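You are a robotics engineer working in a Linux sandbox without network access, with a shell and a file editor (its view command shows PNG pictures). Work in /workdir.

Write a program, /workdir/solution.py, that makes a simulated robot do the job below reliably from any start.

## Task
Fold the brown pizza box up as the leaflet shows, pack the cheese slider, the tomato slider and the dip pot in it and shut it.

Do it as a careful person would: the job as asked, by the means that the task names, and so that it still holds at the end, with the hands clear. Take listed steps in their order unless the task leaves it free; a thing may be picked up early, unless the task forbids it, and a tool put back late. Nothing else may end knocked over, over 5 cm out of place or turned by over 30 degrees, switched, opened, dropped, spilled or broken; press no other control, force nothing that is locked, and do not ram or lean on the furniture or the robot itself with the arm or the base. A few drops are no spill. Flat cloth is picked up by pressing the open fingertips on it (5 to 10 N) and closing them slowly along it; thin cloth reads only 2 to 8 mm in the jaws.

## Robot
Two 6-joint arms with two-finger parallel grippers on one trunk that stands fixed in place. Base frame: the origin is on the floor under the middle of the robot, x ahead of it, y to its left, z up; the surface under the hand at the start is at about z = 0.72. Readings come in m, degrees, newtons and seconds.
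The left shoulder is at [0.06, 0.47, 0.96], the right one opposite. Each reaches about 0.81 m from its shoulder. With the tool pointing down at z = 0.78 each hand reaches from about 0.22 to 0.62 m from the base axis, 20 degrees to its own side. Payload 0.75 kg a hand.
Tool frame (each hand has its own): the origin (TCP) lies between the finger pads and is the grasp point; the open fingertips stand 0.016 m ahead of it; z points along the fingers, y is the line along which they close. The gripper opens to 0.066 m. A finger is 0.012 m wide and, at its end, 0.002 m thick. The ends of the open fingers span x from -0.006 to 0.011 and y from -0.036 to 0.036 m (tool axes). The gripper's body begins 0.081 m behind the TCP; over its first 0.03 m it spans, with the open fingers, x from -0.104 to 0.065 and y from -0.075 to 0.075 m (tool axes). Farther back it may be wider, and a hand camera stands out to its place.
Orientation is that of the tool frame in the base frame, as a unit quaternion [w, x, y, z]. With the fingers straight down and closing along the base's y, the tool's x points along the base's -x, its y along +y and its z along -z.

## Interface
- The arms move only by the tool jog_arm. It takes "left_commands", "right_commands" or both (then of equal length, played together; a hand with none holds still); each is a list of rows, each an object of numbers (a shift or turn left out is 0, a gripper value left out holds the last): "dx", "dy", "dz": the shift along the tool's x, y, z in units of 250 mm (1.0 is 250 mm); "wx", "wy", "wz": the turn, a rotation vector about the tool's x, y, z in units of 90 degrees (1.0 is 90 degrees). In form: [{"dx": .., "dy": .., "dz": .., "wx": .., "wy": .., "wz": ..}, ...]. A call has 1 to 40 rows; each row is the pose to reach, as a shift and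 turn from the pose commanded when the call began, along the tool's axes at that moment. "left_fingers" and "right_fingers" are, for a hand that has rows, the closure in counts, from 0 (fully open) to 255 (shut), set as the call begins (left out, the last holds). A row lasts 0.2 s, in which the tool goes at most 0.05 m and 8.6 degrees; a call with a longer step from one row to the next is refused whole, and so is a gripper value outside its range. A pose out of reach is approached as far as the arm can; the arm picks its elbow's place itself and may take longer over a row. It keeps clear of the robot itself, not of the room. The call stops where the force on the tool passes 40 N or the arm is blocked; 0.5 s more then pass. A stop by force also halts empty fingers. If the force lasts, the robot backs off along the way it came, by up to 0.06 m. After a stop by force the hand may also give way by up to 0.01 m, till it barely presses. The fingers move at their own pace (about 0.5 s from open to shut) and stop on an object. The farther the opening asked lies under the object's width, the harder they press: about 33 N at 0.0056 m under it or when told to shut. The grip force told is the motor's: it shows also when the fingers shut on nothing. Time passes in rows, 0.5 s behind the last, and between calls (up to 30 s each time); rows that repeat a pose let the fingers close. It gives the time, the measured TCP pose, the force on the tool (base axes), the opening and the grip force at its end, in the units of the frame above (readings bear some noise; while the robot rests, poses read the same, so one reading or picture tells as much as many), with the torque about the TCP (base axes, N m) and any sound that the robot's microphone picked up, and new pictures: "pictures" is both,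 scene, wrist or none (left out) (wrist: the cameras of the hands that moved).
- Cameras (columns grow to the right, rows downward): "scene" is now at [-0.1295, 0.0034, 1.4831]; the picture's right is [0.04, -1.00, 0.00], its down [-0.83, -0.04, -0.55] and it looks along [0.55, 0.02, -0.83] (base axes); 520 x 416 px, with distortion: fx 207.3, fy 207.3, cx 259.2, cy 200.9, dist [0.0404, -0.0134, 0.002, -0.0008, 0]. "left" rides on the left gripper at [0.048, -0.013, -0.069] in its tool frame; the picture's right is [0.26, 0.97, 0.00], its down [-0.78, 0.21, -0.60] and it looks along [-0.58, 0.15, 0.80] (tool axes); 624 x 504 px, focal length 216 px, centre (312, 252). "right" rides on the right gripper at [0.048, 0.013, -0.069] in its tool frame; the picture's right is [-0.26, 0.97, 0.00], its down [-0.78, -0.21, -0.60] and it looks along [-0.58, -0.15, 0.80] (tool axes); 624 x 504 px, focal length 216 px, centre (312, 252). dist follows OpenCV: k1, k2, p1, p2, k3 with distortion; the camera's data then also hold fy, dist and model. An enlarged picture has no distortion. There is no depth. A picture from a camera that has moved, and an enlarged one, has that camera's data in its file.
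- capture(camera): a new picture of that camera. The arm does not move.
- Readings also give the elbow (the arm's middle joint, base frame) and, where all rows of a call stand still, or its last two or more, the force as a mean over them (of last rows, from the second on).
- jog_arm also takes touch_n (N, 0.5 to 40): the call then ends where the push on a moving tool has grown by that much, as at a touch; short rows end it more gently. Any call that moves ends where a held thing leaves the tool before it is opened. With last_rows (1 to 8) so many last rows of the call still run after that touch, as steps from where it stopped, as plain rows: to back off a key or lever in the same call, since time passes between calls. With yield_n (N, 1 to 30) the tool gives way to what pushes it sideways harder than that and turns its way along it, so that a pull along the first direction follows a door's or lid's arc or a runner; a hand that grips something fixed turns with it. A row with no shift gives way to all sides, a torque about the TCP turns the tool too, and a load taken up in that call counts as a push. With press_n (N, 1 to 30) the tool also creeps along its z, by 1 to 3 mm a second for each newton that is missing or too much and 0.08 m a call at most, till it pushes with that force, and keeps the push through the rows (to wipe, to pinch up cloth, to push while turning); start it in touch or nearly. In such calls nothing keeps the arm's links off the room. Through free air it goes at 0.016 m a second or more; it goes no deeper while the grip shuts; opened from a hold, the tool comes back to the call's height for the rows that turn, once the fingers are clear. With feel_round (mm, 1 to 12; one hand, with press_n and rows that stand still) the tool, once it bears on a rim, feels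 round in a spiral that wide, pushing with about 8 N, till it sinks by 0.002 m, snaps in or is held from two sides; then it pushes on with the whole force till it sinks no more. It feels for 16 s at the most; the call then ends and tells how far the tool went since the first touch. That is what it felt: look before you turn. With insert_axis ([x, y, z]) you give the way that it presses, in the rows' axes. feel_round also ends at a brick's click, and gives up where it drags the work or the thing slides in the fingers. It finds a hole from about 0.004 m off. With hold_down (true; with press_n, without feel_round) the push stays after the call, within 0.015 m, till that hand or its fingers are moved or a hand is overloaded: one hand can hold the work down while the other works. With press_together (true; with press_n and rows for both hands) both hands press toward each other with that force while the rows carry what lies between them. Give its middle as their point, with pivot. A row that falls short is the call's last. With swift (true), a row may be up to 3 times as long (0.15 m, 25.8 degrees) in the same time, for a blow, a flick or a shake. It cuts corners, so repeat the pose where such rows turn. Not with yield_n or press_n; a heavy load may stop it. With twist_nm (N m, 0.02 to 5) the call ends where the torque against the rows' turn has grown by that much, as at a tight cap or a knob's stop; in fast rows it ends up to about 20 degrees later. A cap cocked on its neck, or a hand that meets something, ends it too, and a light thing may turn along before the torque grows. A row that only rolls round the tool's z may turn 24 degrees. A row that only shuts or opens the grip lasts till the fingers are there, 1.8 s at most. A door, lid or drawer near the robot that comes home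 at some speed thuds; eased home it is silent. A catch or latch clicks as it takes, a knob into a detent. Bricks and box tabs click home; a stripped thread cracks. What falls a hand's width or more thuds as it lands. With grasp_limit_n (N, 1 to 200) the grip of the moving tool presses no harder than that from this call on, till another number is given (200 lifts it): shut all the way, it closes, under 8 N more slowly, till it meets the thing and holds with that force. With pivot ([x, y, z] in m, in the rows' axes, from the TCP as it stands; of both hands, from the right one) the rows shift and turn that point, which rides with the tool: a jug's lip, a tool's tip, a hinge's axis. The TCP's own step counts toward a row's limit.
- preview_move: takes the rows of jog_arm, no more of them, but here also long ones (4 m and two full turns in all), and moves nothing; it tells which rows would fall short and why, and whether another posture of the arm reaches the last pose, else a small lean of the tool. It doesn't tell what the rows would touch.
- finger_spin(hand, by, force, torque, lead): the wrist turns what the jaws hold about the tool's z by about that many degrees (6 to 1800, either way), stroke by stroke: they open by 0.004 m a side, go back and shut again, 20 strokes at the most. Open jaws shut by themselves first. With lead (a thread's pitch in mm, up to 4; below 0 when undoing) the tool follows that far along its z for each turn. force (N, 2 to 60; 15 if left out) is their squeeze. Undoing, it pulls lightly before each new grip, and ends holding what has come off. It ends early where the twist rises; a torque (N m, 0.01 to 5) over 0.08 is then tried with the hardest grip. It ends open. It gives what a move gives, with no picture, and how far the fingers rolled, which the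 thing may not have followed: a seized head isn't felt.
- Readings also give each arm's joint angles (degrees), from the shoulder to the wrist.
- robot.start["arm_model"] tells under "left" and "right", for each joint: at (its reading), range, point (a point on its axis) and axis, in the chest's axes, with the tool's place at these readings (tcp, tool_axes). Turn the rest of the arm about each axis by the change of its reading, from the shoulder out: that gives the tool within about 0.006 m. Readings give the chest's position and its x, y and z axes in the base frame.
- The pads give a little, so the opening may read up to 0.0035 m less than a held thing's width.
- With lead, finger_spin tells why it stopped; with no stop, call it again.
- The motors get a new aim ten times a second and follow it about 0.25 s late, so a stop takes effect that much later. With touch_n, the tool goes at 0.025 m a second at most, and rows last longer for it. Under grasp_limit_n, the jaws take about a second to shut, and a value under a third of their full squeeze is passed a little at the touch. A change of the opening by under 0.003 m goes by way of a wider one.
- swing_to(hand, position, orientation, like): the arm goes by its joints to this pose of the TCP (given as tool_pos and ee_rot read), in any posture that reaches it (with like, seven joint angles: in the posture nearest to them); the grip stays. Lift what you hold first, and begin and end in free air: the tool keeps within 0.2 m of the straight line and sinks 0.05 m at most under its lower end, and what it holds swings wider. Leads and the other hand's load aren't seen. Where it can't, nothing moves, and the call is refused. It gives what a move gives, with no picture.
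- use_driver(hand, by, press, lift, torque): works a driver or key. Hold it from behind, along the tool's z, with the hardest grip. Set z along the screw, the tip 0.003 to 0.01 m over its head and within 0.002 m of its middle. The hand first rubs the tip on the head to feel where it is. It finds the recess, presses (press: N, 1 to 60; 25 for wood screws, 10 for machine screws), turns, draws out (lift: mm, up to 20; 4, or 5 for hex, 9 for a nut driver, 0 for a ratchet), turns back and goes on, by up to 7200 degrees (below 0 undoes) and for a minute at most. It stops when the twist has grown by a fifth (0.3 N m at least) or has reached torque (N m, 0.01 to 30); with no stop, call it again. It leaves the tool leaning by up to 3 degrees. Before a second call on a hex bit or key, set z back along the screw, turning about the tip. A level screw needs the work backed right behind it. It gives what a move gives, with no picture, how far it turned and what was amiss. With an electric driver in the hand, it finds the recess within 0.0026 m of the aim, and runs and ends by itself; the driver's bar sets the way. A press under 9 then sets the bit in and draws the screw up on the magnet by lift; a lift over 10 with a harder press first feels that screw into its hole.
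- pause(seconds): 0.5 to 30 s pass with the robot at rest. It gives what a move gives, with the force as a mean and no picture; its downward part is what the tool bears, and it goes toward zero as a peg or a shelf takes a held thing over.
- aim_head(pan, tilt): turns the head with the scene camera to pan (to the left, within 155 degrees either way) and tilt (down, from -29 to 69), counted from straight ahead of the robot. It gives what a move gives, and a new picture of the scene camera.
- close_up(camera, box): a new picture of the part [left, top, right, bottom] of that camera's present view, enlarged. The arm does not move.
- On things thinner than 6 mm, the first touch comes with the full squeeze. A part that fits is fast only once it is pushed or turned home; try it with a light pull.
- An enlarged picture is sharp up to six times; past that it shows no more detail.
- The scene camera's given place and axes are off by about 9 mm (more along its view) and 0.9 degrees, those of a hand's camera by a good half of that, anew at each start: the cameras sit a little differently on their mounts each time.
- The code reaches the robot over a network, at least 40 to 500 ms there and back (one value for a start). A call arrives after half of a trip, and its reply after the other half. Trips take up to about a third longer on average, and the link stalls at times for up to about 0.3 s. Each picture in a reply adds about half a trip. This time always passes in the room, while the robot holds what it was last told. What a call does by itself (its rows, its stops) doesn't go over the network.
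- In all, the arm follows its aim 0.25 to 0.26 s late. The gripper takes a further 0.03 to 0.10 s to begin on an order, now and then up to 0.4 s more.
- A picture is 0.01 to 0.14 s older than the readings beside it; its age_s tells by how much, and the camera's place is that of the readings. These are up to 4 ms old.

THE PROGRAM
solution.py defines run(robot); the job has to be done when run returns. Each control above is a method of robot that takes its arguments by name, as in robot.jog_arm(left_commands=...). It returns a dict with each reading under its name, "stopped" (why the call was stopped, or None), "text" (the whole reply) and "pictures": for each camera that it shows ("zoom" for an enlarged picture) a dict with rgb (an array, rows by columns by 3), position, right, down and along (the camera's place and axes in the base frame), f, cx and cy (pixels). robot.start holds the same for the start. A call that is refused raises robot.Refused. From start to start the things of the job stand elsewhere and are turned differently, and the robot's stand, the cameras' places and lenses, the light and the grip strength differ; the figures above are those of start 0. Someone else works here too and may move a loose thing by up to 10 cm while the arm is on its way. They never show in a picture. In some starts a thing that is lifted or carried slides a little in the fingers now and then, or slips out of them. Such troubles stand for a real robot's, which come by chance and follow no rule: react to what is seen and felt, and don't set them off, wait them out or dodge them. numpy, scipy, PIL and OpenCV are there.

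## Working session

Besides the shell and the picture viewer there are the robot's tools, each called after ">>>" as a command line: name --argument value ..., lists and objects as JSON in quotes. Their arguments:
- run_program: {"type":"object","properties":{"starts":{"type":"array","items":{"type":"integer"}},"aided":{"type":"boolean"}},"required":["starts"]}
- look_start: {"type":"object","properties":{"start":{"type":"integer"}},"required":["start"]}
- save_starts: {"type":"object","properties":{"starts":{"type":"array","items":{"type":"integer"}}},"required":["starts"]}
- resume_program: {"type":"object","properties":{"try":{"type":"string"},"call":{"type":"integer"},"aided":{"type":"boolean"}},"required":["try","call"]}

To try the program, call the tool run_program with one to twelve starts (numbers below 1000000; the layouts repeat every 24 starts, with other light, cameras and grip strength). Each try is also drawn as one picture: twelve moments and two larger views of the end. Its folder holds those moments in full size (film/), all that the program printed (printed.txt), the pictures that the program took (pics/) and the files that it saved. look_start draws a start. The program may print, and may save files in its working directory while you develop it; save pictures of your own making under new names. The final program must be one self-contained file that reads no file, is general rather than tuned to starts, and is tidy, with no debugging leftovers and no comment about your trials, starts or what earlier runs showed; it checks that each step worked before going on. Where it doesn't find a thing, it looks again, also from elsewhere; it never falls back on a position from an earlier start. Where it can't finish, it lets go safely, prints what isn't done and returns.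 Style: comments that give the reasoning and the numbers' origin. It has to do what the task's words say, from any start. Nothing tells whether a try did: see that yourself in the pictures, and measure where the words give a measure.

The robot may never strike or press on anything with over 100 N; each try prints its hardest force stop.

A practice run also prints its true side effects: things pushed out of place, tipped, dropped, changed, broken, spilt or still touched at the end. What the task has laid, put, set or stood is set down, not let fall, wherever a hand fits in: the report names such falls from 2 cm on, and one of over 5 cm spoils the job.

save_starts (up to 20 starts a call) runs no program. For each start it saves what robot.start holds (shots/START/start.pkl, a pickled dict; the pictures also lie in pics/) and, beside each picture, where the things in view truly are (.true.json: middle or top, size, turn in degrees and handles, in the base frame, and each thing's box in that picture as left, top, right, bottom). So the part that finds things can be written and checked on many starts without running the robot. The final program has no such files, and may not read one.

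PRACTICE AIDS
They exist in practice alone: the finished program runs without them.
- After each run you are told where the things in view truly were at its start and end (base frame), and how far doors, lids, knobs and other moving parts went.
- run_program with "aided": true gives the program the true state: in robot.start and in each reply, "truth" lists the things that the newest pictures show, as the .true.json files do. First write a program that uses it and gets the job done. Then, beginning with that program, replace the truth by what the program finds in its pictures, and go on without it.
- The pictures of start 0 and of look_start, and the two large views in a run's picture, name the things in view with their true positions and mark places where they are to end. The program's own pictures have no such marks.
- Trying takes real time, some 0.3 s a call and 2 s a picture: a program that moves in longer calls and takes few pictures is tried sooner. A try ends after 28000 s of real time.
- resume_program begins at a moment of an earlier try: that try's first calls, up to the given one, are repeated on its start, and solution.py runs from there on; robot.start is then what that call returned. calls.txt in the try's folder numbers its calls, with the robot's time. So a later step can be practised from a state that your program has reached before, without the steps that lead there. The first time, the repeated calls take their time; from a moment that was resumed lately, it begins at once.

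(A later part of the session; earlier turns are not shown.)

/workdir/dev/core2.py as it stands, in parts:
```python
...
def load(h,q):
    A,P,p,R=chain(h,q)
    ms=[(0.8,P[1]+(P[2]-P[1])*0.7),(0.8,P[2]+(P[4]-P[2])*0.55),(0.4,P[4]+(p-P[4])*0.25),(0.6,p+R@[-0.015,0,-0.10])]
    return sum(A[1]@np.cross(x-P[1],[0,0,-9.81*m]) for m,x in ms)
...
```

```bash
cd /workdir; cat src/e_vision.py
```

```text
# ---------------------------------------------------------------- seeing

def sample(image, pixels):
    return map_coordinates(image, [pixels[..., 1] - 0.5, pixels[..., 0] - 0.5], order=1, mode='nearest')


def edge_samples(spacing=6.0):
    """Points along all panels' rims, on both faces: panel number, place in the flat blank, direction."""
    found = []
    for number, panel in enumerate(PANELS.values()):
        corners = np.array(panel.corners, float)
        for a, b in zip(corners, np.roll(corners, -1, axis=0)):
            for d in np.arange(3, norm(b - a) - 2, spacing):
                found += [(number, *(a + unit(b - a) * d), z, *unit(b - a), 0) for z in (0, CARD)]
    found = np.array(found)
    return found[:, 0].astype(int), found[:, 1:4], found[:, 4:]


RIM_PANEL, RIM_POINT, RIM_RUN = edge_samples()


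def rim_points(box, index=slice(None), shift=0.0):
    R, t = (np.array([getattr(slab, key) for slab in box.slabs.values()])[RIM_PANEL[index]] for key in 'Rt')
    return np.einsum('nij,nj->ni', R, RIM_POINT[index] + shift * RIM_RUN[index]) + t


def finger_outline():
    """Points and directions along the edges of the open fingers that the hand's camera sees against the room."""
    points, runs = [], []
    for s in (1, -1):
        near, far = np.array([8.2, s * (FULL_GAP / 2 + 1.5), TIP[2]]), np.array([-1.6, s * FULL_GAP / 2, TIP[2]])
        flank, face = np.array([0.2, s * 0.45, -1]), np.array([-0.35, s * 0.1, -1])
        for a, b in ((near + flank * 3, near + flank * 22), (far + [7.8, 0, 0], far + [1.5, 0, 0]),
                     (far + face * 3, far + face * 30)):
            points += [a + (b - a) * f for f in np.linspace(0, 1, 8)]
            runs += [unit(b - a)] * 8
    return np.array(points), np.array(runs)


class View:
    """A picture, its camera, and the robot's own parts that may hide things in it."""

    def __init__(self, picture, arm, balls):
        self.arm, self.balls = arm, balls
        self.read = arm and arm.read
        self.told = (np.column_stack([picture[key] for key in ('right', 'down', 'along')]),
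                     np.array(picture['position']) * 1000)
        self.R, self.eye = self.told
        self.focal = np.array([picture['f'], picture.get('fy', picture['f'])])
        self.centre = np.array([picture['cx'], picture['cy']])
        self.lens = picture.get('dist')
        self.rgb = cv2.GaussianBlur(picture['rgb'].astype(np.float32), (0, 0), 0.7)
        self.grey = self.rgb.mean(-1)
        # Red minus blue over the sum: tells brown card from the grey table whatever the shading.
        self.warmth = (self.rgb[..., 0] - self.rgb[..., 2]) / (self.rgb.sum(-1) + 30)

    def project(self, points, pose=None):
        R, eye = pose or (self.R, self.eye)
        d = (points - eye) @ R
        p = d[..., :2] / np.maximum(d[..., 2:], 1e-3)
        if self.lens is not None:
            k1, k2, p1, p2, k3 = self.lens
            r2, xy = (p ** 2).sum(-1, keepdims=True), p.prod(-1, keepdims=True)
            p = p * (1 + k1 * r2 + k2 * r2 ** 2 + k3 * r2 ** 3) + 2 * xy * [p1, p2] + (r2 + 2 * p ** 2) * [p2, p1]
        return p * self.focal + self.centre

    def rays(self, pixels):
        p = (pixels - self.centre) / self.focal
        return unit(np.concatenate([p, np.ones_like(p[..., :1])], -1)) @ self.R.T

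    def shows(self, points, border=8):
        """Whether points are in the picture and not behind the robot."""
        pixels, d = self.project(points), points - self.eye
        far, rays = norm(d), unit(d)
        seen = (pixels > border).all(-1) & (pixels < np.array(self.grey.shape[::-1]) - border).all(-1)
        seen &= (d @ self.R[:, 2] > 20) & (PLATE.range_along(self.eye, rays) > far)
        to_balls = self.balls - self.eye
        wide = np.tile(RADII, len(self.balls) // len(RADII)) + 4
        along = rays @ to_balls.T
        hit = (norm(to_balls) ** 2 - along ** 2 < wide ** 2) & (along > 0) & (along < far[..., None])
        return seen & ~(hit & (norm(to_balls) > wide + 8)).any(-1)

    def card_range(self, box, pixels):
        rays = self.rays(pixels)
        return np.min([slab.range_along(self.eye, rays) for slab in box.solids()], axis=0)

    def outline(self, box):
        """Rim samples that should show against something other than card: numbers, pixels, outward normals."""
        index = np.flatnonzero(self.shows(rim_points(box)))
        pixels = self.project(rim_points(box, index))
        normals = unit(self.project(rim_points(box, index, 1.0)) - pixels + 1e-9)[:, ::-1] * [1, -1]
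        plus, minus = (np.isfinite(self.card_range(box, pixels + normals * d)) for d in (0.8, -0.8))
        normals[plus] *= -1
        index, pixels, normals = (a[plus != minus] for a in (index, pixels, normals))
        open_beyond = np.isinf(self.card_range(box, pixels[:, None] + normals[:, None] * [[3], [7]])).all(1)
        return index[open_beyond], pixels[open_beyond], normals[open_beyond]

    def match(self, box, reach):
        """Where the outline really is, searched within 'reach' pixels: numbers, pixels, normals, share found."""
        index, pixels, normals = self.outline(box)
        steps = np.arange(-reach - 3, reach + 3.1, 0.5)
        line = pixels[:, None] + normals[:, None] * steps[:, None]
        warmth, grey = sample(self.warmth, line), sample(self.grey, line)
        # A drop in warmth, but not onto the black of the robot.
        drop = (warmth[:, 4:-8] - warmth[:, 8:-4]) * (np.minimum(grey[:, :-12], grey[:, 12:]) > 45)
        best, rows = drop.argmax(1), np.arange(len(index))
        found = (drop[rows, best] > 0.04) & (best > 0) & (best < drop.shape[1] - 1)
        best = np.clip(best, 1, drop.shape[1] - 2)
        a, b, c = (drop[rows, best + k] for k in (-1, 0, 1))
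        offset = steps[6:-6][best] + 0.5 * np.clip(0.5 * (a - c) / (a - 2 * b + c - 1e-9), -1, 1)
        return index[found], (pixels + normals * offset[:, None])[found], normals[found], len(index)

    def from_above(self, x, y, height):
        """The picture laid onto a level grid, and which cells it shows."""
        points = np.stack(np.broadcast_arrays(x[:, None], y, TABLE + height), -1)
        pixels = self.project(points).astype(np.float32) - 0.5
        return cv2.remap(self.rgb, pixels, None, cv2.INTER_LINEAR), self.shows(points, 2)


def match_fingers(view, grey, mount, reach):
    """Where the dark fingers' outline lies in the mean of a hand's pictures."""
    points, runs = finger_outline()
    pixels = view.project(points, mount)
    normals = unit(view.project(points + runs * 0.1, mount) - pixels)[:, ::-1] * [1, -1]
    inside = np.c_[np.full(len(points), 2.0), np.sign(points[:, 1]) * (FULL_GAP / 2 + 6), np.full(len(points), -4.0)]
    normals *= np.sign(np.sum((pixels - view.project(inside, mount)) * normals, axis=1))[:, None]
    steps = np.arange(-reach - 1, reach + 1.01, 0.25)
    profile = sample(grey, pixels[:, None] + normals[:, None] * steps[:, None])
    rise = profile[:, 8:] - profile[:, :-8]
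    weight = (np.maximum(rise - 0.6 * rise.max(1)[:, None], 0)
              * (abs(np.arange(rise.shape[1]) - rise.argmax(1)[:, None]) < 8))
    offset = weight @ steps[4:-4] / (weight.sum(1) + 1e-9)
    found = rise.max(1) > 20
    return points[found], (pixels + normals * offset[:, None])[found], normals[found]


def find_blank(view):
    """The flat blank's place in a scene picture, by sliding its shape over the card-coloured cells; or None."""
    cell = 4.0
    x, y = np.arange(0, 900, cell), np.arange(-700, 600, cell)
    rgb, shown = view.from_above(x, y, CARD)
    warmth = (rgb[..., 0] - rgb[..., 2]) / (rgb.sum(-1) + 30)
    shown &= rgb.mean(-1) > 60
    warmth -= np.percentile(warmth[shown], 35)          # the bare table sets the light's colour
    vote = np.where((warmth > 0.055) & (warmth < 0.24), 1, -1).astype(np.float32) * shown
    best = 0, None
    for heading in range(0, 360, 3):
        shape = np.zeros((201, 201), np.uint8)
        for panel in PANELS.values():
            corners = np.array(panel.corners) @ rot(2, np.radians(heading))[:2, :2].T / cell + 100
            cv2.fillConvexPoly(shape, np.round(corners[:, ::-1]).astype(np.int32), 1)
        kernel = 2.0 * shape - cv2.dilate(shape, np.ones((11, 11)))     # card inside, none in a band around
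        score = cv2.filter2D(vote, -1, kernel, borderType=cv2.BORDER_CONSTANT)
        i, j = np.unravel_index(score.argmax(), score.shape)
        if score[i, j] > best[0]:
            best = score[i, j], (x[i], y[j], heading)
    return Box(best[1]) if best[0] * cell ** 2 > 40000 else None      # a third of the blank's area at least


# How far off the calibration's unknowns may be: per arm six joints and the camera's turn and place, then
# the scene camera's turn and place.
ARM_DOUBT = np.r_[np.radians([1, 1, 1, 3, 2, 3]), np.radians([0.6] * 3), [5.0] * 3]
DOUBT = np.r_[ARM_DOUBT, ARM_DOUBT, np.radians([1.0] * 3), [9.0] * 3]


class Watcher(Mover):
    """Adds the cameras: calibration, and following the box through its folds."""

    def __init__(self, robot):
        super().__init__(robot)
        self.errors = np.zeros(len(DOUBT))
        for arm in self.arms:
            (R, eye), (p, tool) = View(robot.start['pictures'][arm.name], arm, None).told, self.tool_reading(arm)
            arm.mount = Rotation.from_matrix(tool.T @ R).as_matrix(), (eye - p) @ tool

    def arm_errors(self, arm, errors):
        return errors[:12] if arm is self.left else errors[12:24]

    def mount(self, arm, errors):
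        e = self.arm_errors(arm, errors)
        return turn(e[6:9]) @ arm.mount[0], arm.mount[1] + e[9:]

    def camera(self, view, errors):
        if view.arm is None:
            return turn(errors[24:27]) @ view.told[0], view.told[1] + errors[27:]
        tip, R = view.arm.pose(view.read + self.arm_errors(view.arm, errors)[:6])
        mount_R, mount_p = self.mount(view.arm, errors)
        return R @ mount_R, tip + R @ (mount_p - TIP)

    def view(self, picture, arm=None):
        view = View(picture, arm, np.concatenate([a.balls(a.measured()) for a in self.arms]))
        view.R, view.eye = self.camera(view, self.errors)
        return view

    def hand_view(self, arm):
        return self.view(self.robot.capture(camera=arm.name)['pictures'][arm.name], arm)

    def scene_view(self):
        return self.view(self.robot.capture(camera='scene')['pictures']['scene'])

    def zoom_view(self, around, size=260):
        """An enlarged scene picture of about 'size' mm to each side of a point."""
        scene = self.scene
        middle, half = scene.project(around), size * scene.focal[0] / norm(around - scene.eye)
        limits = np.clip(np.r_[middle - [half, half * 0.8], middle + [half, half * 0.8]], 0,
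                         np.tile(scene.grey.shape[::-1], 2))
        reply = self.robot.close_up(camera='scene', box=limits.astype(int).tolist())
        return self.view(reply['pictures']['zoom'])

    def fit(self, views, box, reaches, hinges=(), calibrate=False):
        """Fit the box's place, the named hinges and perhaps the calibration to the outlines in the views.

        Returns the box, the calibration and the share of the outline that lies within 2 pixels.
        """
        count = 3 + len(hinges)
        start = np.r_[box.place, [box.angles[name] for name in hinges], np.zeros(len(DOUBT) * calibrate)]
        doubt = np.r_[20, 20, 3, [10] * len(hinges), DOUBT[:len(DOUBT) * calibrate] / 2]
        x = np.r_[start[:count], self.errors[:len(DOUBT) * calibrate]]
        hands = [[view for view in views if view.arm is arm] for arm in self.arms if calibrate]
        hands = [(group[0], np.mean([view.grey for view in group], axis=0)) for group in hands if group]

        def unpack(x):
            return (Box(x[:3], box.ground, box.angles | dict(zip(hinges, x[3:count]))),
                    x[count:] if calibrate else self.errors)

        def misses(x):
            guess, errors = unpack(x)
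            points = rim_points(guess)
            out = [np.sum((view.project(points[index], self.camera(view, errors) if calibrate else None)
                           - pixels) * normals, axis=1) for view, (index, pixels, normals, _) in zip(views, rims)]
            out += [3 * np.sum((view.project(points, self.mount(view.arm, errors)) - pixels) * normals, axis=1)
                    for (view, _), (points, pixels, normals) in zip(hands, fingers)]
            return np.concatenate(out)

        for reach in reaches:
            guess, errors = unpack(x)
            for view in views:
                view.R, view.eye = self.camera(view, errors)
            rims = [view.match(guess, reach) for view in views]
            fingers = [match_fingers(view, grey, self.mount(view.arm, errors), reach) for view, grey in hands]
            soft = max(0.7, reach / 5)
            for _ in range(4):      # Gauss-Newton with Cauchy weights, so that false edges count for little
                miss = misses(x)
                slopes = np.array([misses(x + step) - miss for step in np.diag(doubt * 1e-3)]).T / 1e-3
                weighted = slopes.T / (1 + (miss / soft) ** 2)
                x = x - doubt * np.linalg.solve(weighted @ slopes + np.eye(len(x)),
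                                                weighted @ miss + (x - start) / doubt)
        matched = sum(len(rim[0]) for rim in rims)
        return *unpack(x), np.sum(abs(misses(x)[:matched]) < 2) / max(60, sum(rim[3] for rim in rims))

    def viewpoints(self, arm, count):
        """Poses with unlike wrist angles from which the hand's camera has the blank in the middle of its picture."""
        n = 3000
        tips = self.box.at(30, 0, 0) + self.rng.uniform([-120, -200, 110], [200, 260, 180], (n, 3))
        R = tilted(unit((arm.shoulder - self.box.at(0, 0)) * [1, 1, 0]), self.rng.uniform(-12, 48, n),
                   self.rng.uniform(-35, 35, n), self.rng.uniform(-180, 180, n))
        q = arm.solve(tips, R)
        eye, look = tips + R @ (arm.mount[1] - TIP), R @ unit([-0.25, 0, 0.95])
        centred = eye + look * ((TABLE - eye[:, 2]) / look[:, 2])[:, None]
        q = q[(joint_room(q) > 5) & (look[:, 2] < -0.6) & (abs(q[:, 5]) < 2.3)
              & (norm(centred - self.box.at(45, 0)) < 75)]
        q = q[self.free_space(arm, q, FULL_GAP) > 45]
        if len(q) < count:
            raise GiveUp(f'the {arm.name} camera cannot get a look at the blank')
        chosen = [abs(q - arm.q).max(1).argmin()]
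        while len(chosen) < count:
            chosen.append(norm((q[:, None] - q[chosen]) * [2, 1, 1, 1, 1, 0.5]).min(1).argmax())
        q = q[chosen][np.argsort(q[chosen, 5])]
        return zip(*arm.pose(q if abs(q[0, 5] - arm.q[5]) < abs(q[-1, 5] - arm.q[5]) else q[::-1]))

    def calibrate(self):
        """The readings are degrees off, the work needs millimetres: use the blank as a calibration target."""
        views = [self.zoom_view(self.box.at(0, 0))]
        for arm in self.arms:
            for tip, R in self.viewpoints(arm, 6):
                self.fly(arm, tip, R)
                self.move(arm, rest=1)
                views.append(self.hand_view(arm))
            self.park(arm)
        self.box, self.errors, share = self.fit(views, self.box, (40, 28, 18, 10, 5, 3, 3), calibrate=True)
        for arm in self.arms:
            arm.offsets = self.arm_errors(arm, self.errors)[:6]
            self.settle(arm)
        return share
```

```bash
cd /workdir; for f in harness t1 dry crash feas mk shot rec mont; do echo "#### $f"; cat dev/$f.py; done; ls start0/pics v | head -80
```

```text
#### harness
import pickle, time
np.set_printoptions(precision=1, suppress=True, linewidth=200)
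TRUE={'left side':'side-','right side':'side+','left front ear':'front ear-','right front ear':'front ear+','left back ear':'back ear-','right back ear':'back ear+','left lid wing':'wing-','right lid wing':'wing+','lid flap':'flap'}
SHORT=lambda k:''.join(w[0] for w in k.split()).upper()+k[-1]*(k[-1] in'+-')
I=lambda v:'['+' '.join('%.0f'%x for x in v)+']'
class Counter:
    def __init__(s,robot,n=0): s._r=robot; s.start=robot.start; s.Refused=robot.Refused; s.n=n; s.known={}; s.fresh={}
    def __getattr__(s,k):
        f=getattr(s._r,k)
        def g(**a):
            r=f(**a); s.n+=1; s.learn(r); return r
        return g
    def learn(s,r):
        s.last=r.get('truth')
        for t in r.get('truth') or []:
            k=t['name'].replace('brown pizza box','').strip() or 'base'; k=TRUE.get(k,k); s.known[k]=s.fresh[k]=t
def true_box(fresh,box):
    ang={k:t['now'] for k,t in fresh.items() if 'now' in t and k in PANELS}; b=box.folded(ang); P=[];Q=[]
    for k,t in fresh.items():
        if k=='base': P.append(b.at(0,0,1.5,'base')); Q.append(t['centre'])
        elif k in PANELS and k in('side+','side-','front wall','back wall','lid','flap'): P.append(b.crease(k).middle); Q.append(t['pivot'])
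    if len(P)<3: return b,None
    P=np.array(P);Q=np.array(Q)*1000+[0,0,.5]; p=P[:,:2]-P[:,:2].mean(0); q=Q[:,:2]-Q[:,:2].mean(0)
    a=np.arctan2(np.sum(p[:,0]*q[:,1]-p[:,1]*q[:,0]),np.sum(p*q)); R=rot(2,a)[:2,:2]
    return b.moved(np.r_[Q[:,:2].mean(0)+R@(b.place[:2]-P[:,:2].mean(0)),b.place[2]+np.degrees(a)]),abs(Q[:,2]-P[:,2]).max()
def known_things(T):
    o={}
    for k in('cheese slider','tomato slider','dip pot'):
        if k in T: c=np.array(T[k]['centre'])*1000; o[k]=Slab([(28*cos(a),28*sin(a)) for a in range(0,360,45)],46,t=np.r_[c[:2],TABLE])
    if 'order tray' in T: t=T['order tray']; o['tray']=Slab(rectangle(-50,50,-135,135),9,rot(2,np.radians(t['yaw'])),np.r_[np.array(t['centre'][:2])*1000,TABLE])
    if 'pizza box leaflet' in T: c=np.array(T['pizza box leaflet']['centre'])*1000; yaw=T['pizza box leaflet']['yaw']
    else: c=np.array([420,-500,853.]); yaw=-135
    R=rot(2,np.radians(yaw))@rot(0,np.radians(54)); o['leaflet']=Slab(rectangle(-210,210,-164,164),2,R,c)
    return o
class Dev(TOP):
    def __init__(s,robot,state=None):
        s.log=open('log.txt','w'); s.rec=[]; s.shots=[]; s.off=np.zeros(3); s.fine=s.both=False
        c=Counter(robot); c.learn(robot.start)
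        if state: c.start=state['stub']
        super().__init__(c)
        if state:
            for arm,d in zip(s.arms,state['arms']): arm.__dict__.update(d)
            s.box=Box(*state['box']); s.robot.n=state['n']; s.things={k:Slab(*v) for k,v in state['things'].items()}
            s.__dict__.update({{'shift':'off'}.get(k,k):v for k,v in state['more'].items()}); s.scene=View(state['scene'],None,None); s.scene.R,s.scene.eye=s.camera(s.scene,s.errors)
    def say(s,*a): print(s.robot.n,*a,file=s.log,flush=True)
    def save(s,name):
        v=s.scene; R,e=v.told
        pickle.dump(dict(arms=[a.__dict__ for a in s.arms],box=(s.box.place,s.box.ground,s.box.angles),n=s.robot.n,things={k:(t.corners,t.thickness,t.R,t.t) for k,t in s.things.items()},
            more={k:getattr(s,k) for k in('errors','off','items','peaks') if hasattr(s,k)},scene=dict(right=R[:,0],down=R[:,1],along=R[:,2],position=e/1000,f=v.focal[0],cx=v.centre[0],cy=v.centre[1],dist=v.lens,rgb=None)),open(f'state_{name}.pkl','wb'))
        s.say('STATE',name,'t=%.0f'%s.reply.get('t',0))
    def take(s,r):
        for l in r['text'].split('\n'):
            if getattr(s,'reply',None) is not None and l and not l.startswith(('t:','left_','right_','chest','head pan','left joints allow','right joints allow','stops so far','picture','scene','left:','right:','truth','zoom')): s.say('|',l[:220])
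        return super().take(r)
    def play(s,paths,gaps=None,**k):
        try: super().play(paths,gaps,**k)
        finally:
            for a in paths: s.rec.append((s.robot.n,a.name,a.q,a.measured(),a.sliding,a.force,np.array(s.reply[a.name+'_wrist_force']),a.sent,a.offsets))
            pickle.dump(s.rec,open('rec.pkl','wb'))
    def view(s,picture,arm=None):
        v=super().view(picture,arm)
        s.shots.append(dict(n=s.robot.n,arm=arm and arm.name,pic={k:x for k,x in picture.items() if k!='rgb'},read=[a.read for a in s.arms],gaps=[a.gap for a in s.arms],errors=s.errors,box=s.box and (s.box.place,s.box.ground,s.box.angles),truth=s.robot.last))
        pickle.dump(s.shots,open('shots.pkl','wb')); return v
    def note(s,what,*a):
        if what=='team':
            sc,w,h=a
            if w is None: s.say('team none'); return
            d=lambda p:f"{p.arm.name[0]} {p.score:.0f} at {I(s.local(p.tips[0])[:2])} z {I(100*(s.box.axes()@p.R.reshape(-1,3,3)[-1][:,2])[:2])}"
            s.say(f'team {sc:.0f} apart {arm_to_arm(w.balls[:,None],h.balls).min():.0f}:',d(w),'|',d(h))
        else: s.say(what,*a)
    def local(s,p): return s.box.axes()@(p-s.box.at(0,0,0))
    def show(s,arm,tag=''):
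        p=arm.pose(arm.measured())[0]; A=s.box.axes()
        s.say(' ',tag,arm.name[0],'tip',I(s.local(p)),'err',I(A@(p-arm.pose()[0])),'ff',I(A@arm.force),'F',I(A@s.reply[arm.name+'_wrist_force']),'gap %.1f'%s.opening(arm),'grip',s.reply[arm.name+'_grip_force'])
    def tell(s,tag=''):
        b,dz=true_box(s.robot.fresh,s.box)
        s.say('   T',tag,b.place+s.off,'' if dz is None or dz<2.5 else f'dz {dz:.0f}',' '.join(f"{SHORT(k)}={t['now']:.0f}" for k,t in sorted(s.robot.fresh.items()) if abs(t.get('now',0))>0.5))
        return b
    def peek(s,tag='',cam='scene'):
        s.robot.fresh={}; s.robot.capture(camera=cam); return s.tell(tag)
    def trace(s,arm,name,ways,**k):
        if not s.fine: s.move(arm,*ways,rest=1,**k); s.show(arm,name); return
        for i in range(0,len(ways),s.fine):
            s.robot.fresh={}; s.move(arm,*ways[i:i+s.fine],pictures='both' if s.both else 'scene',**k); k={}; F=s.robot.fresh
            names=('front wall','wall top','inner wall','side+','side-') if name=='front wall' else (name,) if isinstance(name,str) else name
            s.show(arm,' '.join('%s=%.0f'%(SHORT(n),F[n]['now']) for n in names if n in F))
    def look(s,angles={}):
        s.box=s.box.folded(angles); s.robot.fresh={}
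        for a in s.arms: s.hand_view(a)
        s.zoom_view(s.box.at(0,0,20,'base') if s.box.ground=='base' else s.box.at(-200,0))
        b=s.tell('look'); s.box=b.moved(b.place+s.off)
    def begin(s):
        s.scene=s.view(s.robot.start['pictures']['scene']); s.box=find_blank(s.scene); s.things=known_things(s.robot.known)
        s.say('found',s.box.place); s.robot.fresh={}; share=s.calibrate(); b,_=true_box(s.robot.fresh,s.box); s.off=s.box.place-b.place
        s.things=known_things(s.robot.known); s.say('cal share %.2f'%share,s.box.place,'off truth',s.off,list(s.things))
        for e in(s.errors[:12],s.errors[12:24]): s.say(e*np.r_[[57.3]*9,[1]*3])
        s.save('cal')
_init=View.__init__
def _vi(s,p,arm,balls): _init(s,p if p['rgb'] is not None else dict(p,rgb=np.zeros((416,520,3),np.uint8)),arm,balls)
View.__init__=_vi
def AB(a,b,h=45): return np.array([(a+b)/2**.5,(a-b)/2**.5,h])
def run(robot):
    d=Dev(robot,STATE)
    try: test(d)
    except Exception as e:
        import traceback; d.say(traceback.format_exc()[-900:])
    d.say('END t=%.0f'%d.reply.get('t',0))
#### t1
def test(d):
    if not STATE: d.begin()
    d.fold_sides(); d.save('sides')
    d.fold_ears(); d.save('ears')
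    d.fine=5; d.both=True
    d.fold_front(); d.save('front')
#### dry
# kinematic dry run of solution.py on a layout: dry.py layout
import sys,os,glob,json
exec(compile(open('/workdir/solution.py').read(),'/workdir/solution.py','exec'))
os.makedirs('/tmp/dry',exist_ok=True); os.chdir('/tmp/dry')
class Fake:
    Refused=RuntimeError
    def __init__(s,n): s.start=pickle.load(open(f'/workdir/shots/{n}/start.pkl','rb'))
    def pause(s,**k): return s.start
class Dry(Dev):
    t=0
    def say(s,*a): print(*a)
    def take(s,r):
        if getattr(s,'reply',None) is None: super().take(r)
    def play(s,paths,gaps=None,**k):
        for a,g in (gaps or {}).items(): a.gap=g
        n=max(map(len,paths.values())); s.t+=0.2*n+0.9
        B={a:a.balls(np.array([q for q,_ in (paths[a]+paths[a][-1:]*n)[:n]] if a in paths else [a.q]*n)) for a in s.arms}
        c=min(clearance(B[a],s.room()).min() for a in paths); m=arm_to_arm(*B.values()).min()
        if not min(c,m)>8: print('   CLOSE room %.0f arms %.0f'%(c,m),[a.name for a in paths],sys._getframe(2).f_code.co_name,sys._getframe(3).f_code.co_name)
        for a,p in paths.items(): a.q,a.force=p[-1]; a.read=a.q
    def look(s,angles={}): s.box=s.box.folded(angles); s.t+=2
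    def show(s,*a): pass
    def opening(s,a): return 3
    def peek(s,*a,**k): return s.box
    def save(s,n): print('--',n,'t=%.0f'%s.t,'cpu %.0f'%time.process_time())
    def hand_view(s,a): pass
    def zoom_view(s,*a): pass
    def begin(s):
        s.box=Box([*np.array(T['brown pizza box']['centre'][:2])*1000,T['brown pizza box']['yaw']-90]); s.things=known_things(T)
        for arm in s.arms:
            for tip,R in s.viewpoints(arm,6): s.fly(arm,tip,R)
            s.park(arm)
        s.save('cal')
for n in map(int,sys.argv[1:]):
    T={}
    for f in glob.glob(f'/workdir/shots/{n}/pics/*.true.json'):
        for t in json.load(open(f))['things']: T.setdefault(t['name'],t)
    print('== layout',n); d=Dry(Fake(n))
    try: test(d)
    except GiveUp as e: print('GIVEUP',e)
#### crash
# runs solution.py against an ideal kinematic robot, to catch crashes before a remote run
import sys,os,pickle,copy
src=open('/workdir/solution.py').read(); G={}; exec(compile(src,'/workdir/solution.py','exec'),G); globals().update(G)
os.makedirs('/tmp/dry',exist_ok=True); os.chdir('/tmp/dry')
class Ideal:
    Refused=RuntimeError
    def __init__(s):
        s.start=pickle.load(open('/workdir/shots/%s/start.pkl'%(sys.argv[1] if len(sys.argv)>1 else 1),'rb')); s.r=dict(s.start,text='',truth=[]); s.arms={h:Arm(h) for h in('left','right')}; s.pose={}
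        for k,h in enumerate(s.arms):
            w,x,y,z=s.r[h+'_ee_rot']; s.put(h,*(STATE['arms'][k]['sent'] if STATE else (np.array(s.r[h+'_tool_pos'])*1000,Rotation.from_quat([x,y,z,w]).as_matrix())))
    def put(s,h,p,R):
        s.pose[h]=p,R; a=s.arms[h]; q=a.solve(p+R@TIP,R)
        if not np.isfinite(q).all(): print('command out of reach',h); return
        s.r[h+'_tool_pos']=list(p/1000); s.r[h+'_ee_rot']=list(np.roll(Rotation.from_matrix(R).as_quat(),1)); s.r[h+'_joint angles']=list(np.insert(np.degrees(q*a.signs),2,0))
    def jog_arm(s,**k):
        for h in s.arms:
            if h+'_commands' in k:
                c=k[h+'_commands'][-1]; p,R=s.pose[h]; s.put(h,p+R@[c['dx'],c['dy'],c['dz']]*250,R@turn(np.array([c['wx'],c['wy'],c['wz']])*np.pi/2))
            if h+'_fingers' in k: s.r[h+'_finger_gap']=np.interp(k[h+'_fingers'],[0,80,160,255],[.066,.045,.024,.002])
        s.r['t']+=0.9+0.2*max(len(k.get(h+'_commands',[])) for h in s.arms); return dict(s.r)
    def pause(s,seconds): s.r['t']+=seconds; return dict(s.r)
    def aim_head(s,**k): return dict(s.r)
    def capture(s,camera): return dict(s.r)
    def close_up(s,camera,box): return dict(s.r,pictures={'zoom':s.start['pictures']['scene']})
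G['Dev'].look=lambda s,angles={},*a,**k: setattr(s,'box',s.box.folded(angles))
G['run'](Ideal()); L=open('log.txt').read().split('\n'); print('\n'.join(l[:200] for l in L[-int(os.environ.get('N',12)):]))
#### feas
exec(open('/workdir/dev/load.py').read())
TOP=[v for k,v in list(globals().items()) if isinstance(v,type) and issubclass(v,Mover)][-1]
def AB(a,b,h=45): return np.array([(a+b)/2**.5,(a-b)/2**.5,h])
class F(TOP):
    def note(s,w,*a): s.noted=a
def mk(n=0):
    f=F(Still(n)); T=truths(n); src=open('/workdir/dev/harness.py').read(); exec(src[src.index('def known_things'):src.index('class Dev')],globals()); f.things=known_things(T); return f
def why(f,arm,tips,R,gap,boxes,touched=()):
    q=arm.solve(np.array(tips),np.array(R)); o=[]
    for k,(qq,b) in enumerate(zip(q,boxes)):
        if not np.isfinite(qq).all(): o.append('unreach'); continue
        B=arm.balls(qq,gap); d={n:s.distance(B)-RADII for n,s in dict(f.things,plate=PLATE).items()}
        for n,s in b.slabs.items(): x=s.distance(B)-RADII; x[:FINGER_COUNT]+=999 if n in touched else 10; x[:2]=999; d[n]=x
        n=min(d,key=lambda n:d[n].min()); o.append(f"q{np.degrees(qq[[1,3,4,5]]).round().astype(int).tolist()} {n}#{d[n].argmin()}:{d[n].min():.0f}")
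    return ' | '.join(o)
#### mk
import sys,glob,pickle,base64,re
# mk.py test.py [state.pkl]
s=''.join(open(f).read() for f in sorted(glob.glob('/workdir/src/[a-y]_*.py')))
top=re.findall(r'^class (\w+)\((?:Watcher|Folder|Packer|Closer|Mover)\)',s,re.M)[-1]
s+=f'TOP={top}\n'+open('/workdir/dev/harness.py').read()+open(sys.argv[1]).read()
if len(sys.argv)>2:
    st=pickle.load(open(sys.argv[2],'rb')); stub=pickle.load(open('/workdir/shots/1/start.pkl','rb')); stub.pop('arm_model'); stub['text']=''
    for p in stub['pictures'].values(): p['rgb']=None
    st['stub']=stub
    s+="\nimport base64\nSTATE=pickle.loads(base64.b64decode('%s'))\n"%base64.b64encode(pickle.dumps(st)).decode(); print('resume call',pickle.load(open(sys.argv[2],'rb'))['n'])
else: s+='\nSTATE=None\n'
open('/workdir/solution.py','w').write(s)
#### shot
exec(open('/workdir/dev/feas.py').read())
def shots(run,state=None):
    """list of (name, View, record) of a run, pictures matched to the harness' records in order"""
    run=glob.glob(f'/workdir/runs/{run}*')[0]; S=pickle.load(open(run+'/shots.pkl','rb')); files=sorted(glob.glob(run+'/pics/*.png'),key=lambda f:int(f.split('/')[-1].split('_')[0]))
    meta=[(f,json.load(open(f[:-4]+'.json'))) for f in files if os.path.exists(f[:-4]+'.json')]; w=F(Still(1)); out=[]; k=0
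    st=sorted(glob.glob(run+'/state_*.pkl')) or [state]
    if st[0]:
        for a,d in zip(w.arms,pickle.load(open(st[0],'rb'))['arms']): a.mount=d['mount']
    for r in S:
        j=next((j for j in range(k,len(meta)) if np.allclose(meta[j][1]['position'],r['pic']['position'],atol=3e-4) and abs(meta[j][1]['f']-r['pic']['f'])<0.6 and np.allclose(meta[j][1]['along'],r['pic']['along'],atol=2e-3) and abs(meta[j][1]['cx']-r['pic']['cx'])<1),None)
        if j is None: continue
        k=j+1; w.errors=r['errors']
        for a,q,g in zip(w.arms,r['read'],r['gaps']): a.read,a.gap,a.offsets=q,g,w.arm_errors(a,w.errors)[:6]
        out.append((meta[j][0].split('/')[-1][:-4],w.view(dict(r['pic'],rgb=np.array(Image.open(meta[j][0]).convert('RGB'))),{'left':w.left,'right':w.right}.get(r['arm'])),r))
    return w,out
def draw(view,lines,out=None,s=2,col=(0,255,0),im=None):
    if im is None: im=cv2.resize(view.rgb.astype(np.uint8),None,fx=s,fy=s,interpolation=cv2.INTER_CUBIC)
    for L in lines:
        P=np.concatenate([np.linspace(a,b,20) for a,b in zip(L,L[1:])]); P=P[(P-view.eye)@view.R[:,2]>10]
        if len(P): cv2.polylines(im,[np.clip((view.project(P)*s-.5)*8,-1e6,1e6).astype(np.int32)],False,col,1,cv2.LINE_AA,3)
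    if out: Image.fromarray(im).save(out)
    return im
def wire(box): return [sl.world(np.c_[np.r_[sl.corners,sl.corners[:1]],np.full(len(sl.corners)+1,CARD)]) for sl in box.slabs.values()]
import os
#### rec
import sys
exec(open('/workdir/dev/load.py').read())
R=pickle.load(open(sys.argv[1]+'/rec.pkl','rb')); A={h:Arm(h) for h in('left','right')}
for n,h,q,m,sl,F,f,sent,off in R:
    if int(sys.argv[2])<=n<=int(sys.argv[3]):
        a=A[h]; p=a.pose(m)[0]; qc=a.solve(sent[0]+sent[1]@TIP,sent[1])+off
        print(n,h[0],(p-[0,0,720]).round(),'err',p-a.pose(q)[0],'ff',F.round(),'F',f.round(),'lag*K',(qc-m)*STIFFNESS,'s',''.join('-0+'[int(round(x))+1] for x in sl))
#### mont
import sys,numpy as np
from PIL import Image,ImageDraw
def mont(files,out,cols=3,w=None):
    ims=[Image.open(f).convert('RGB') for f in files]
    W=w or max(i.width for i in ims); ims=[i.resize((W,int(i.height*W/i.width)),Image.LANCZOS) for i in ims]; H=max(i.height for i in ims)
    rows=(len(ims)+cols-1)//cols
    M=Image.new('RGB',(W*cols,H*rows))
    for k,(i,f) in enumerate(zip(ims,files)):
        ImageDraw.Draw(i).text((3,3),f.split('/')[-1],fill=(255,0,255))
        M.paste(i,(k%cols*W,k//cols*H))
    M.save(out)
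if __name__=='__main__':
    mont(sys.argv[4:],sys.argv[1],int(sys.argv[2]),int(sys.argv[3]) or None)
start0/pics:
000_left.json
000_left.png
000_right.json
000_right.png
000_scene.json
000_scene.png

v:
m.png
scenes0.png
scenes1.png
z0.png
z1.png
z2.png
z3.png
z4.png
z5.png
z6.png
z7.png
```

View /workdir/start0/pics/000_scene.png

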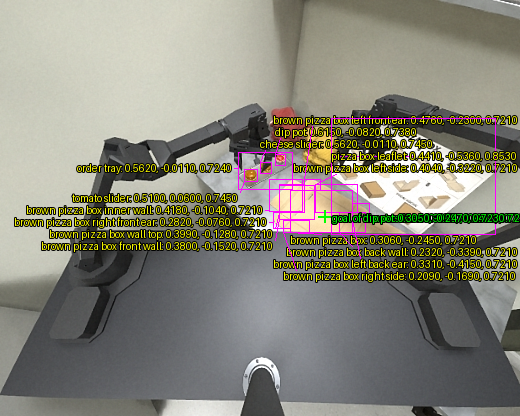

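```bash
cd /workdir; ls pics pics/* | head -60; ls runs/033_start1 runs/033_start1/pics | head -40; cat runs/033_start1/log.txt | head -60; grep -l leaflet -r runs/00*/pics/*.json | head
```

```text
pics:
runs/033_start1:
calls.txt
film
film.png
log.txt
pics
printed.txt
rec.pkl
shots.pkl
solution.py
state_sides.pkl

runs/033_start1/pics:
168_zoom.json
168_zoom.png
178_left.json
178_left.png
179_right.json
179_right.png
180_zoom.json
180_zoom.png
192_scene.json
192_scene.png
193_scene.json
193_scene.png
194_scene.json
194_scene.png
198_left.json
198_left.png
199_right.json
199_right.png
200_zoom.json
200_zoom.png
210_left.json
210_left.png
211_right.json
211_right.png
212_zoom.json
212_zoom.png
221_scene.json
128 STATE sides t=0
139    T look [ 382.8 -210.8   42.2]  BE+=-1 FE+=-1 S+=82 S-=83
139 team 53 apart 85: r 14 at [-129.   99.] z [0.09, -0.11] q [ 58.  19. 127.  -2.  40.  18.] | l 10 at [178.  68.] z [0.01, -0.43] q [-52.  62.  53.   4.  40.  34.]
147   pinch 6 r tip [-128.1   98.2   39.7] err [ 0.7 -0.7 -0.5] ff [0. 0. 0.] F [1.  1.7 0.9] gap 5.7 grip 0.3
148   pinch 3 r tip [-129.2   97.7   39.7] err [-0.4 -1.3 -0.5] ff [0. 0. 0.] F [-0.1  0.5  0.7] gap 3.1 grip 1.7
149   pinch 2 r tip [-129.    97.    39.4] err [-0.3 -2.  -0.8] ff [0. 0. 0.] F [1.2 1.3 0.9] gap 2.9 grip 3.4
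149   start r tip [-129.    97.    39.4] err [-0.3 -2.  -0.8] ff [0. 0. 0.] F [1.2 1.3 0.9] gap 2.9 grip 3.4
150   back ear+=49.2 r tip [-115.4   67.6   40.4] err [-0.7 -0.4 -1.4] ff [0. 0. 0.] F [-3.3  1.6  2.2] gap 2.9 grip 3.5
151   back ear+=101.7 r tip [-82.2  58.5  40. ] err [-2.5 -0.5 -2.3] ff [0. 0. 0.] F [-5.4  1.5  2.2] gap 2.9 grip 3.2
152   back ear+=150.0 r tip [-56.5  76.   39. ] err [-3.2 -1.9 -2.3] ff [0. 0. 0.] F [-5.6 -0.8  2.7] gap 3.1 grip 4.3
158    T look [ 383.8 -211.5   42.7]  BE+=80 FE+=-1 S+=82
169    T look [ 320.1 -161.8   46.3]  BE+=80 FE+=-1 S+=82 S-=82
169 team 87 apart 30: l 27 at [130.  99.] z [-0.18, -0.16] q [ -64.   53.   62.   13.   68. -116.] | r 30 at [ -0. -40.] z [-0.08, 0.17] q [ 39.  37. 102.  12.  47.  64.]
176   pinch 2 l tip [132.5  98.6  38.1] err [ 2.2 -0.3 -2.3] ff [0. 0. 0.] F [-1.2 -1.3  3.5] gap 2.9 grip 3.6
176   start l tip [132.5  98.6  38.1] err [ 2.2 -0.3 -2.3] ff [0. 0. 0.] F [-1.2 -1.3  3.5] gap 2.9 grip 3.6
177   front ear+=45.8 l tip [118.9  65.7  39.6] err [ 3.1 -1.1 -2.5] ff [0. 0. 0.] F [0.6 0.5 1.4] gap 3.1 grip 3.1
178 | stopped in row 9 (left hand): the held thing left the tool; the commanded pose is now the measured one
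178 miss fold the front ear+ stopped in row 9 (left hand): the held thing left the tool; the commanded pose is now the measured one
182    T look [ 322.7 -162.5   44.8] dz 38 BE+=80 BW=1 FE+=98 L=1 S+=69 S-=82
182 team 88 apart 30: r 29 at [127. -99.] z [0.0, 0.05] q [37. 50. 65.  3. 65. -9.] | l 30 at [178.  80.] z [-0.13, -0.12] q [-51.  53.  69.  -9.  51. -81.]
185 | stopped in row 8 (left hand): the force on the tool passed its limit at 41 N (the readings are from after the stop); the commanded pose is now the measured one
185 miss fold the front ear- stopped in row 8 (left hand): the force on the tool passed its limit at 41 N (the readings are from after the stop); the commanded pose is now the measured one
189    T look [ 374.5 -155.7   53.1] dz 4 BE+=79 BW=1 FE+=34 FW=2 IW=1 S+=82 S-=82 WT=1
189 team 85 apart 88: r 26 at [130. -99.] z [-0.18, 0.16] q [ 35.  53.  61.   8.  56. 159.] | l 29 at [178.  80.] z [-0.1, -0.35] q [-50.  47.  84.  -2.  28. -34.]
196   pinch 2 r tip [ 130.2 -101.7   39.8] err [-0.2 -3.  -0.7] ff [0. 0. 0.] F [-6.7  3.1  2.1] gap 1.6 grip 0.1
196   start r tip [ 130.2 -101.7   39.8] err [-0.2 -3.  -0.7] ff [0. 0. 0.] F [-6.7  3.1  2.1] gap 1.6 grip 0.1
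197   front ear-=-6.3 r tip [115.2 -74.1  41.3] err [-0.6 -7.3 -0.8] ff [0. 0. 0.] F [-4.3  3.   1.9] gap 1.8 grip 0.2
198   front ear-=-3.4 r tip [ 79.7 -62.8  42.5] err [ 0.4 -5.4 -0.1] ff [0. 0. 0.] F [-6.5  2.8  1.6] gap 1.8 grip 0.0
199   front ear-=-3.3 r tip [ 52.2 -76.6  41.2] err [ 0.2  0.5 -0.4] ff [0. 0. 0.] F [-6.5  4.2  2.7] gap 1.6 grip 0.1
205    T look [ 373.3 -155.7   51.7] dz 4 BE+=79 BW=1 FE+=35 FE-=-3 FW=2 IW=1 S+=82 S-=66 WT=1
205 team 85 apart 48: r 24 at [ 127. -101.] z [0.0, 0.05] q [ 36.  63.  39.   3.  78. 166.] | l 31 at [178.  80.] z [0.0, -0.21] q [-51.  52.  71.   4.  45. -49.]
212   pinch 2 r tip [ 124.5 -103.1   38.2] err [-2.6 -2.4 -1.9] ff [0. 0. 0.] F [-7.1  1.9  2.2] gap 1.3 grip 0.0
212   start r tip [ 124.5 -103.1   38.2] err [-2.6 -2.4 -1.9] ff [0. 0. 0.] F [-7.1  1.9  2.2] gap 1.3 grip 0.0
213   front ear-=-4.1 r tip [112.4 -74.8  41.4] err [-1.3 -5.7 -0.3] ff [0. 0. 0.] F [ 9.2 -2.2 -2.3] gap 1.3 grip 0.1
214   front ear-=-3.5 r tip [ 79.  -64.6  42.2] err [-1.  -4.2  0.1] ff [0. 0. 0.] F [ 7.1 -0.5 -2.2] gap 1.3 grip 0.0
215   front ear-=-3.4 r tip [ 54.2 -78.4  41.5] err [-0.4  0.2  0.3] ff [0. 0. 0.] F [ 7.7 -0.1 -3. ] gap 1.0 grip 0.0
221    T look [ 373.3 -156.9   51.8] dz 4 BE+=79 BW=1 FE+=35 FE-=-3 FW=2 S+=82 S-=66
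221 team 83 apart 64: r 24 at [ 127. -101.] z [-0.0, 0.05] q [ 36.  63.  40.   3.  78. 166.] | l 29 at [165.  80.] z [-0.06, -0.31] q [ -52.   49.   79.    1.   34. -116.]
228   pinch 2 r tip [127.1 -96.   38.1] err [-0.1  4.8 -1.9] ff [0. 0. 0.] F [-6.1  2.4  1.1] gap 2.9 grip 3.8
228   start r tip [127.1 -96.   38.1] err [-0.1  4.8 -1.9] ff [0. 0. 0.] F [-6.1  2.4  1.1] gap 2.9 grip 3.8
229   front ear-=45.5 r tip [115.5 -63.6  41.9] err [1.8 5.5 0.2] ff [0. 0. 0.] F [ 9.6 -2.1 -2. ] gap 3.1 grip 4.4
230   front ear-=100.8 r tip [ 79.5 -53.3  41.5] err [-0.4  7.1 -0.7] ff [0. 0. 0.] F [ 7.6 -1.  -1.4] gap 2.9 grip 2.7
231   front ear-=142.4 r tip [ 57.3 -72.6  42.9] err [2.6 6.  1.7] ff [0. 0. 0.] F [ 7.1 -0.1 -2. ] gap 3.9 grip 7.4
237    T look [ 374.9 -157.5   52.8] dz 3 BE+=79 BW=1 FE+=35 FE-=76 FW=2 IW=2 S+=82 S-=75 WT=2
237 team 92 apart 63: r 32 at [ 98. -61.] z [0.0, 0.05] q [38. 53. 59.  3. 68. 89.] | l 30 at [165.  80.] z [0.01, -0.36] q [ -54.   48.   82.   13.   30. -121.]
244   pinch 2 r tip [ 94.4 -62.1  40. ] err [-3.4 -1.3 -2.1] ff [0. 0. 0.] F [-3.5  0.3  1.5] gap 2.6 grip 4.4
244   start r tip [ 94.4 -62.1  40. ] err [-3.4 -1.3 -2.1] ff [0. 0. 0.] F [-3.5  0.3  1.5] gap 2.6 grip 4.4
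245   front ear-=123.4 r tip [ 69.4 -66.9  44.8] err [ 2.5 -1.   2.9] ff [0. 0. 0.] F [ 8.4 -1.3 -2.3] gap 2.9 grip 4.7
246   front ear-=136.4 r tip [ 66.4 -75.3  50.8] err [15.8 12.7 10.1] ff [0. 0. 0.] F [13.6  3.6 -3.4] gap 7.8 grip 32.7
247 | stopped in row 8 (right hand): the held thing left the tool; the commanded pose is now the measured one
247 miss fold the front ear- stopped in row 8 (right hand): the held thing left the tool; the commanded pose is now the measured one
251    T look [ 383.3 -180.5   60.4] dz 85 BE+=79 FE+=35 FE-=118 FW=-1 IW=1 S+=82 S-=60
251 team 89 apart 169: r 29 at [-127.  -99.] z [0.0, 0.05] q [ 20.  26. 114.   3.  42. -44.] | l 31 at [178.  80.] z [0.04, -0.24] q [ -56.   52.   71.   12.   45. -134.]
258   pinch 2 r tip [-128.4 -100.5   42. ] err [-1.2 -1.7  1.8] ff [0. 0. 0.] F [-0.7 -0.   3.3] gap 1.6 grip 1.1
258   start r tip [-128.4 -100.5   42. ] err [-1.2 -1.7  1.8] ff [0. 0. 0.] F [-0.7 -0.   3.3] gap 1.6 grip 1.1
259   back ear-=-4.3 r tip [-115.8  -71.5   43.6] err [-2.  -2.4  1.9] ff [0. 0. 0.] F [-2.4  0.8  0.6] gap 1.3 grip 0.1
260   back ear-=-3.9 r tip [-83.9 -62.5  42.3] err [-3.9 -2.   0.2] ff [0. 0. 0.] F [-4.9  1.8  2. ] gap 1.3 grip 0.0
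261   back ear-=-3.8 r tip [-57.4 -78.1  41.1] err [-2.8  0.6 -0.1] ff [0. 0. 0.] F [-2.9  4.   0.9] gap 1.0 grip 0.1
267    T look [ 372.9 -181.5   53.7] dz 4 BE+=79 BE-=-4 FE+=35 FE-=79 FW=1 IW=2 S+=81 S-=66 W-=1
267 team 89 apart 172: r 30 at [-127. -101.] z [0.0, 0.05] q [ 20.  23. 120.   4.  39. -40.] | l 29 at [165.  80.] z [-0.23, -0.13] q [ -50.   55.   65.  -14.   50. -152.]ls: cannot access 'pics/*': No such file or directory
```

```bash
cd /workdir; python3 - <<'E'
from PIL import Image
import glob
for f in sorted(glob.glob('v/*.png')): print(f, Image.open(f).size)
E
ls runs/003_start8/pics runs/004_start8/pics | head -60; cat runs/030_start1/printed.txt | tail -30; cat dev/load.py
```

```text
v/m.png (1914, 912)
v/scenes0.png (2080, 1248)
v/scenes1.png (2080, 1248)
v/z0.png (624, 504)
v/z1.png (624, 504)
v/z2.png (624, 504)
v/z3.png (624, 504)
v/z4.png (624, 504)
v/z5.png (624, 504)
v/z6.png (624, 504)
v/z7.png (624, 504)
runs/003_start8/pics:
000_left.json
000_left.png
000_right.json
000_right.png
000_scene.json
000_scene.png
001_scene.json
001_scene.png
002_left.json
002_left.png
002_right.json
002_right.png
002_scene.json
002_scene.png
003_zoom.json
003_zoom.png
004_zoom.json
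004_zoom.png
005_zoom.json
005_zoom.png
006_zoom.json
006_zoom.png
007_zoom.json
007_zoom.png

runs/004_start8/pics:
000_left.json
000_left.png
000_right.json
000_right.png
000_scene.json
000_scene.png
002_right.json
002_right.png
002_scene.json
002_scene.png
003_scene.json
003_scene.png
004_right.json
004_right.png
004_scene.json
004_scene.png
005_zoom.json
005_zoom.png
007_right.json
007_right.png
008_right.json
008_right.png
010_right.json
010_right.png
Failed to fold the back ear+ (stopped in row 10 (right hand): the force on the tool passed its limit at 43 N (the readings are from after the stop); the commanded pose is now the measured one), looking again.
Failed to fold the back ear- (stopped in row 7 (right hand): the force on the tool passed its limit at 51 N (the readings are from after the stop); the commanded pose is now the measured one), looking again.
import glob,pickle,json,sys,time
_src=''.join(open(f).read() for f in sorted(glob.glob('/workdir/src/[a-y]_*.py')))
open('/tmp/all.py','w').write(_src); exec(compile(_src,'/tmp/all.py','exec'))
np.set_printoptions(precision=1,suppress=True,linewidth=170)
from PIL import Image
class Still:
    def __init__(s,n): s.start=pickle.load(open(f'/workdir/shots/{n}/start.pkl','rb'))
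def truths(n):
    T={}
    for f in glob.glob(f'/workdir/shots/{n}/pics/*.true.json'):
        for t in json.load(open(f))['things']: T.setdefault(t['name'],t)
    return T
```

```bash
cd /workdir; python3 dev/mont.py v/m.png 2 800 runs/003_start8/pics/00[3-6]_zoom.png; python3 - <<'E'
import json
for t in json.load(open('/workdir/shots/1/pics/000_scene.true.json'))['things']: print(json.dumps(t)[:420])
print({k:v for k,v in json.load(open('/workdir/shots/1/pics/000_scene.true.json')).items() if k!='things'})
E
```

```text
{"name": "brown pizza box", "centre": [0.288, -0.219, 0.721], "size": [0.193, 0.183, 0.003], "yaw": 149.0, "tilt": 0, "foot_top_z": [0.72, 0.723], "box": [292, 173, 356, 214]}
{"name": "cheese slider", "centre": [0.539, 0.097, 0.745], "size": [0.055, 0.055, 0.042], "yaw": 143.0, "tilt": 0, "foot_top_z": [0.724, 0.766], "box": [244, 139, 257, 152]}
{"name": "brown pizza box inside", "top": [0.287, -0.221, 0.723], "size": [0.166, 0.146], "yaw": 149.0}
{"name": "tomato slider", "centre": [0.487, 0.027, 0.745], "size": [0.055, 0.055, 0.042], "yaw": -177.0, "tilt": 0, "foot_top_z": [0.724, 0.766], "box": [258, 149, 271, 163]}
{"name": "dip pot", "centre": [0.592, 0.168, 0.738], "size": [0.052, 0.052, 0.028], "yaw": 143.0, "tilt": 0, "foot_top_z": [0.724, 0.752], "box": [231, 131, 241, 142]}
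{"name": "brown pizza box front wall", "centre": [0.35, -0.118, 0.721], "moves": "turns", "axis": [0.85, -0.52, 0.0], "pivot": [0.336, -0.141, 0.721], "now": -0.0, "shut_open": [90.0, 0.0], "box": [279, 168, 315, 207]}
{"name": "brown pizza box left front ear", "centre": [0.455, -0.184, 0.721], "handles": [[0.458, -0.159, 0.721]], "moves": "turns", "axis": [0.85, -0.52, 0.0], "pivot": [0.44, -0.209, 0.721], "now": -0.0, "shut_open": [90.0, 0.0], "box": [304, 161, 322, 173]}
{"name": "brown pizza box left side", "centre": [0.394, -0.284, 0.721], "moves": "turns", "axis": [-0.52, -0.85, 0.0], "pivot": [0.37, -0.27, 0.721], "now": 0.0, "shut_open": [90.0, 0.0], "box": [316, 165, 361, 194]}
{"name": "brown pizza box wall top", "centre": [0.366, -0.091, 0.721], "moves": "turns", "axis": [0.85, -0.52, 0.0], "pivot": [0.364, -0.094, 0.721], "now": -0.0, "shut_open": [90.0, 0.0], "box": [279, 168, 303, 198]}
{"name": "brown pizza box inner wall", "centre": [0.382, -0.065, 0.721], "handles": [[0.392, -0.049, 0.721]], "moves": "turns", "axis": [0.85, -0.52, 0.0], "pivot": [0.368, -0.088, 0.721], "now": -0.0, "shut_open": [90.0, 0.0], "box": [268, 162, 302, 198]}
{"name": "brown pizza box right front ear", "centre": [0.243, -0.055, 0.721], "handles": [[0.259, -0.037, 0.721]], "moves": "turns", "axis": [0.85, -0.52, 0.0], "pivot": [0.227, -0.079, 0.721], "now": -0.0, "shut_open": [90.0, 0.0], "box": [274, 199, 292, 211]}
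{"name": "order tray", "centre": [0.539, 0.097, 0.724], "size": [0.1, 0.27, 0.009], "yaw": 143.0, "tilt": 0, "foot_top_z": [0.72, 0.729], "box": [222, 128, 280, 170]}
{"name": "brown pizza box back wall", "centre": [0.226, -0.321, 0.721], "moves": "turns", "axis": [-0.85, 0.52, 0.0], "pivot": [0.24, -0.298, 0.721], "now": -0.0, "shut_open": [90.0, 0.0], "box": [345, 195, 370, 216]}
{"name": "brown pizza box right side", "centre": [0.182, -0.155, 0.721], "moves": "turns", "axis": [0.52, 0.85, 0.0], "pivot": [0.206, -0.169, 0.721], "now": 0.0, "shut_open": [90.0, 0.0], "box": [290, 207, 300, 211]}
{"name": "brown pizza box left back ear", "centre": [0.333, -0.384, 0.721], "handles": [[0.312, -0.398, 0.721]], "moves": "turns", "axis": [-0.85, 0.52, 0.0], "pivot": [0.349, -0.36, 0.721], "now": 0.0, "shut_open": [90.0, 0.0], "box": [356, 185, 374, 202]}
{"name": "pizza box leaflet", "centre": [0.407, -0.51, 0.853], "size": [0.42, 0.193, 0.265], "yaw": -131.0, "tilt": 0, "foot_top_z": [0.72, 0.985], "box": [337, 93, 525, 222]}
{'time_s': 0.0}
```

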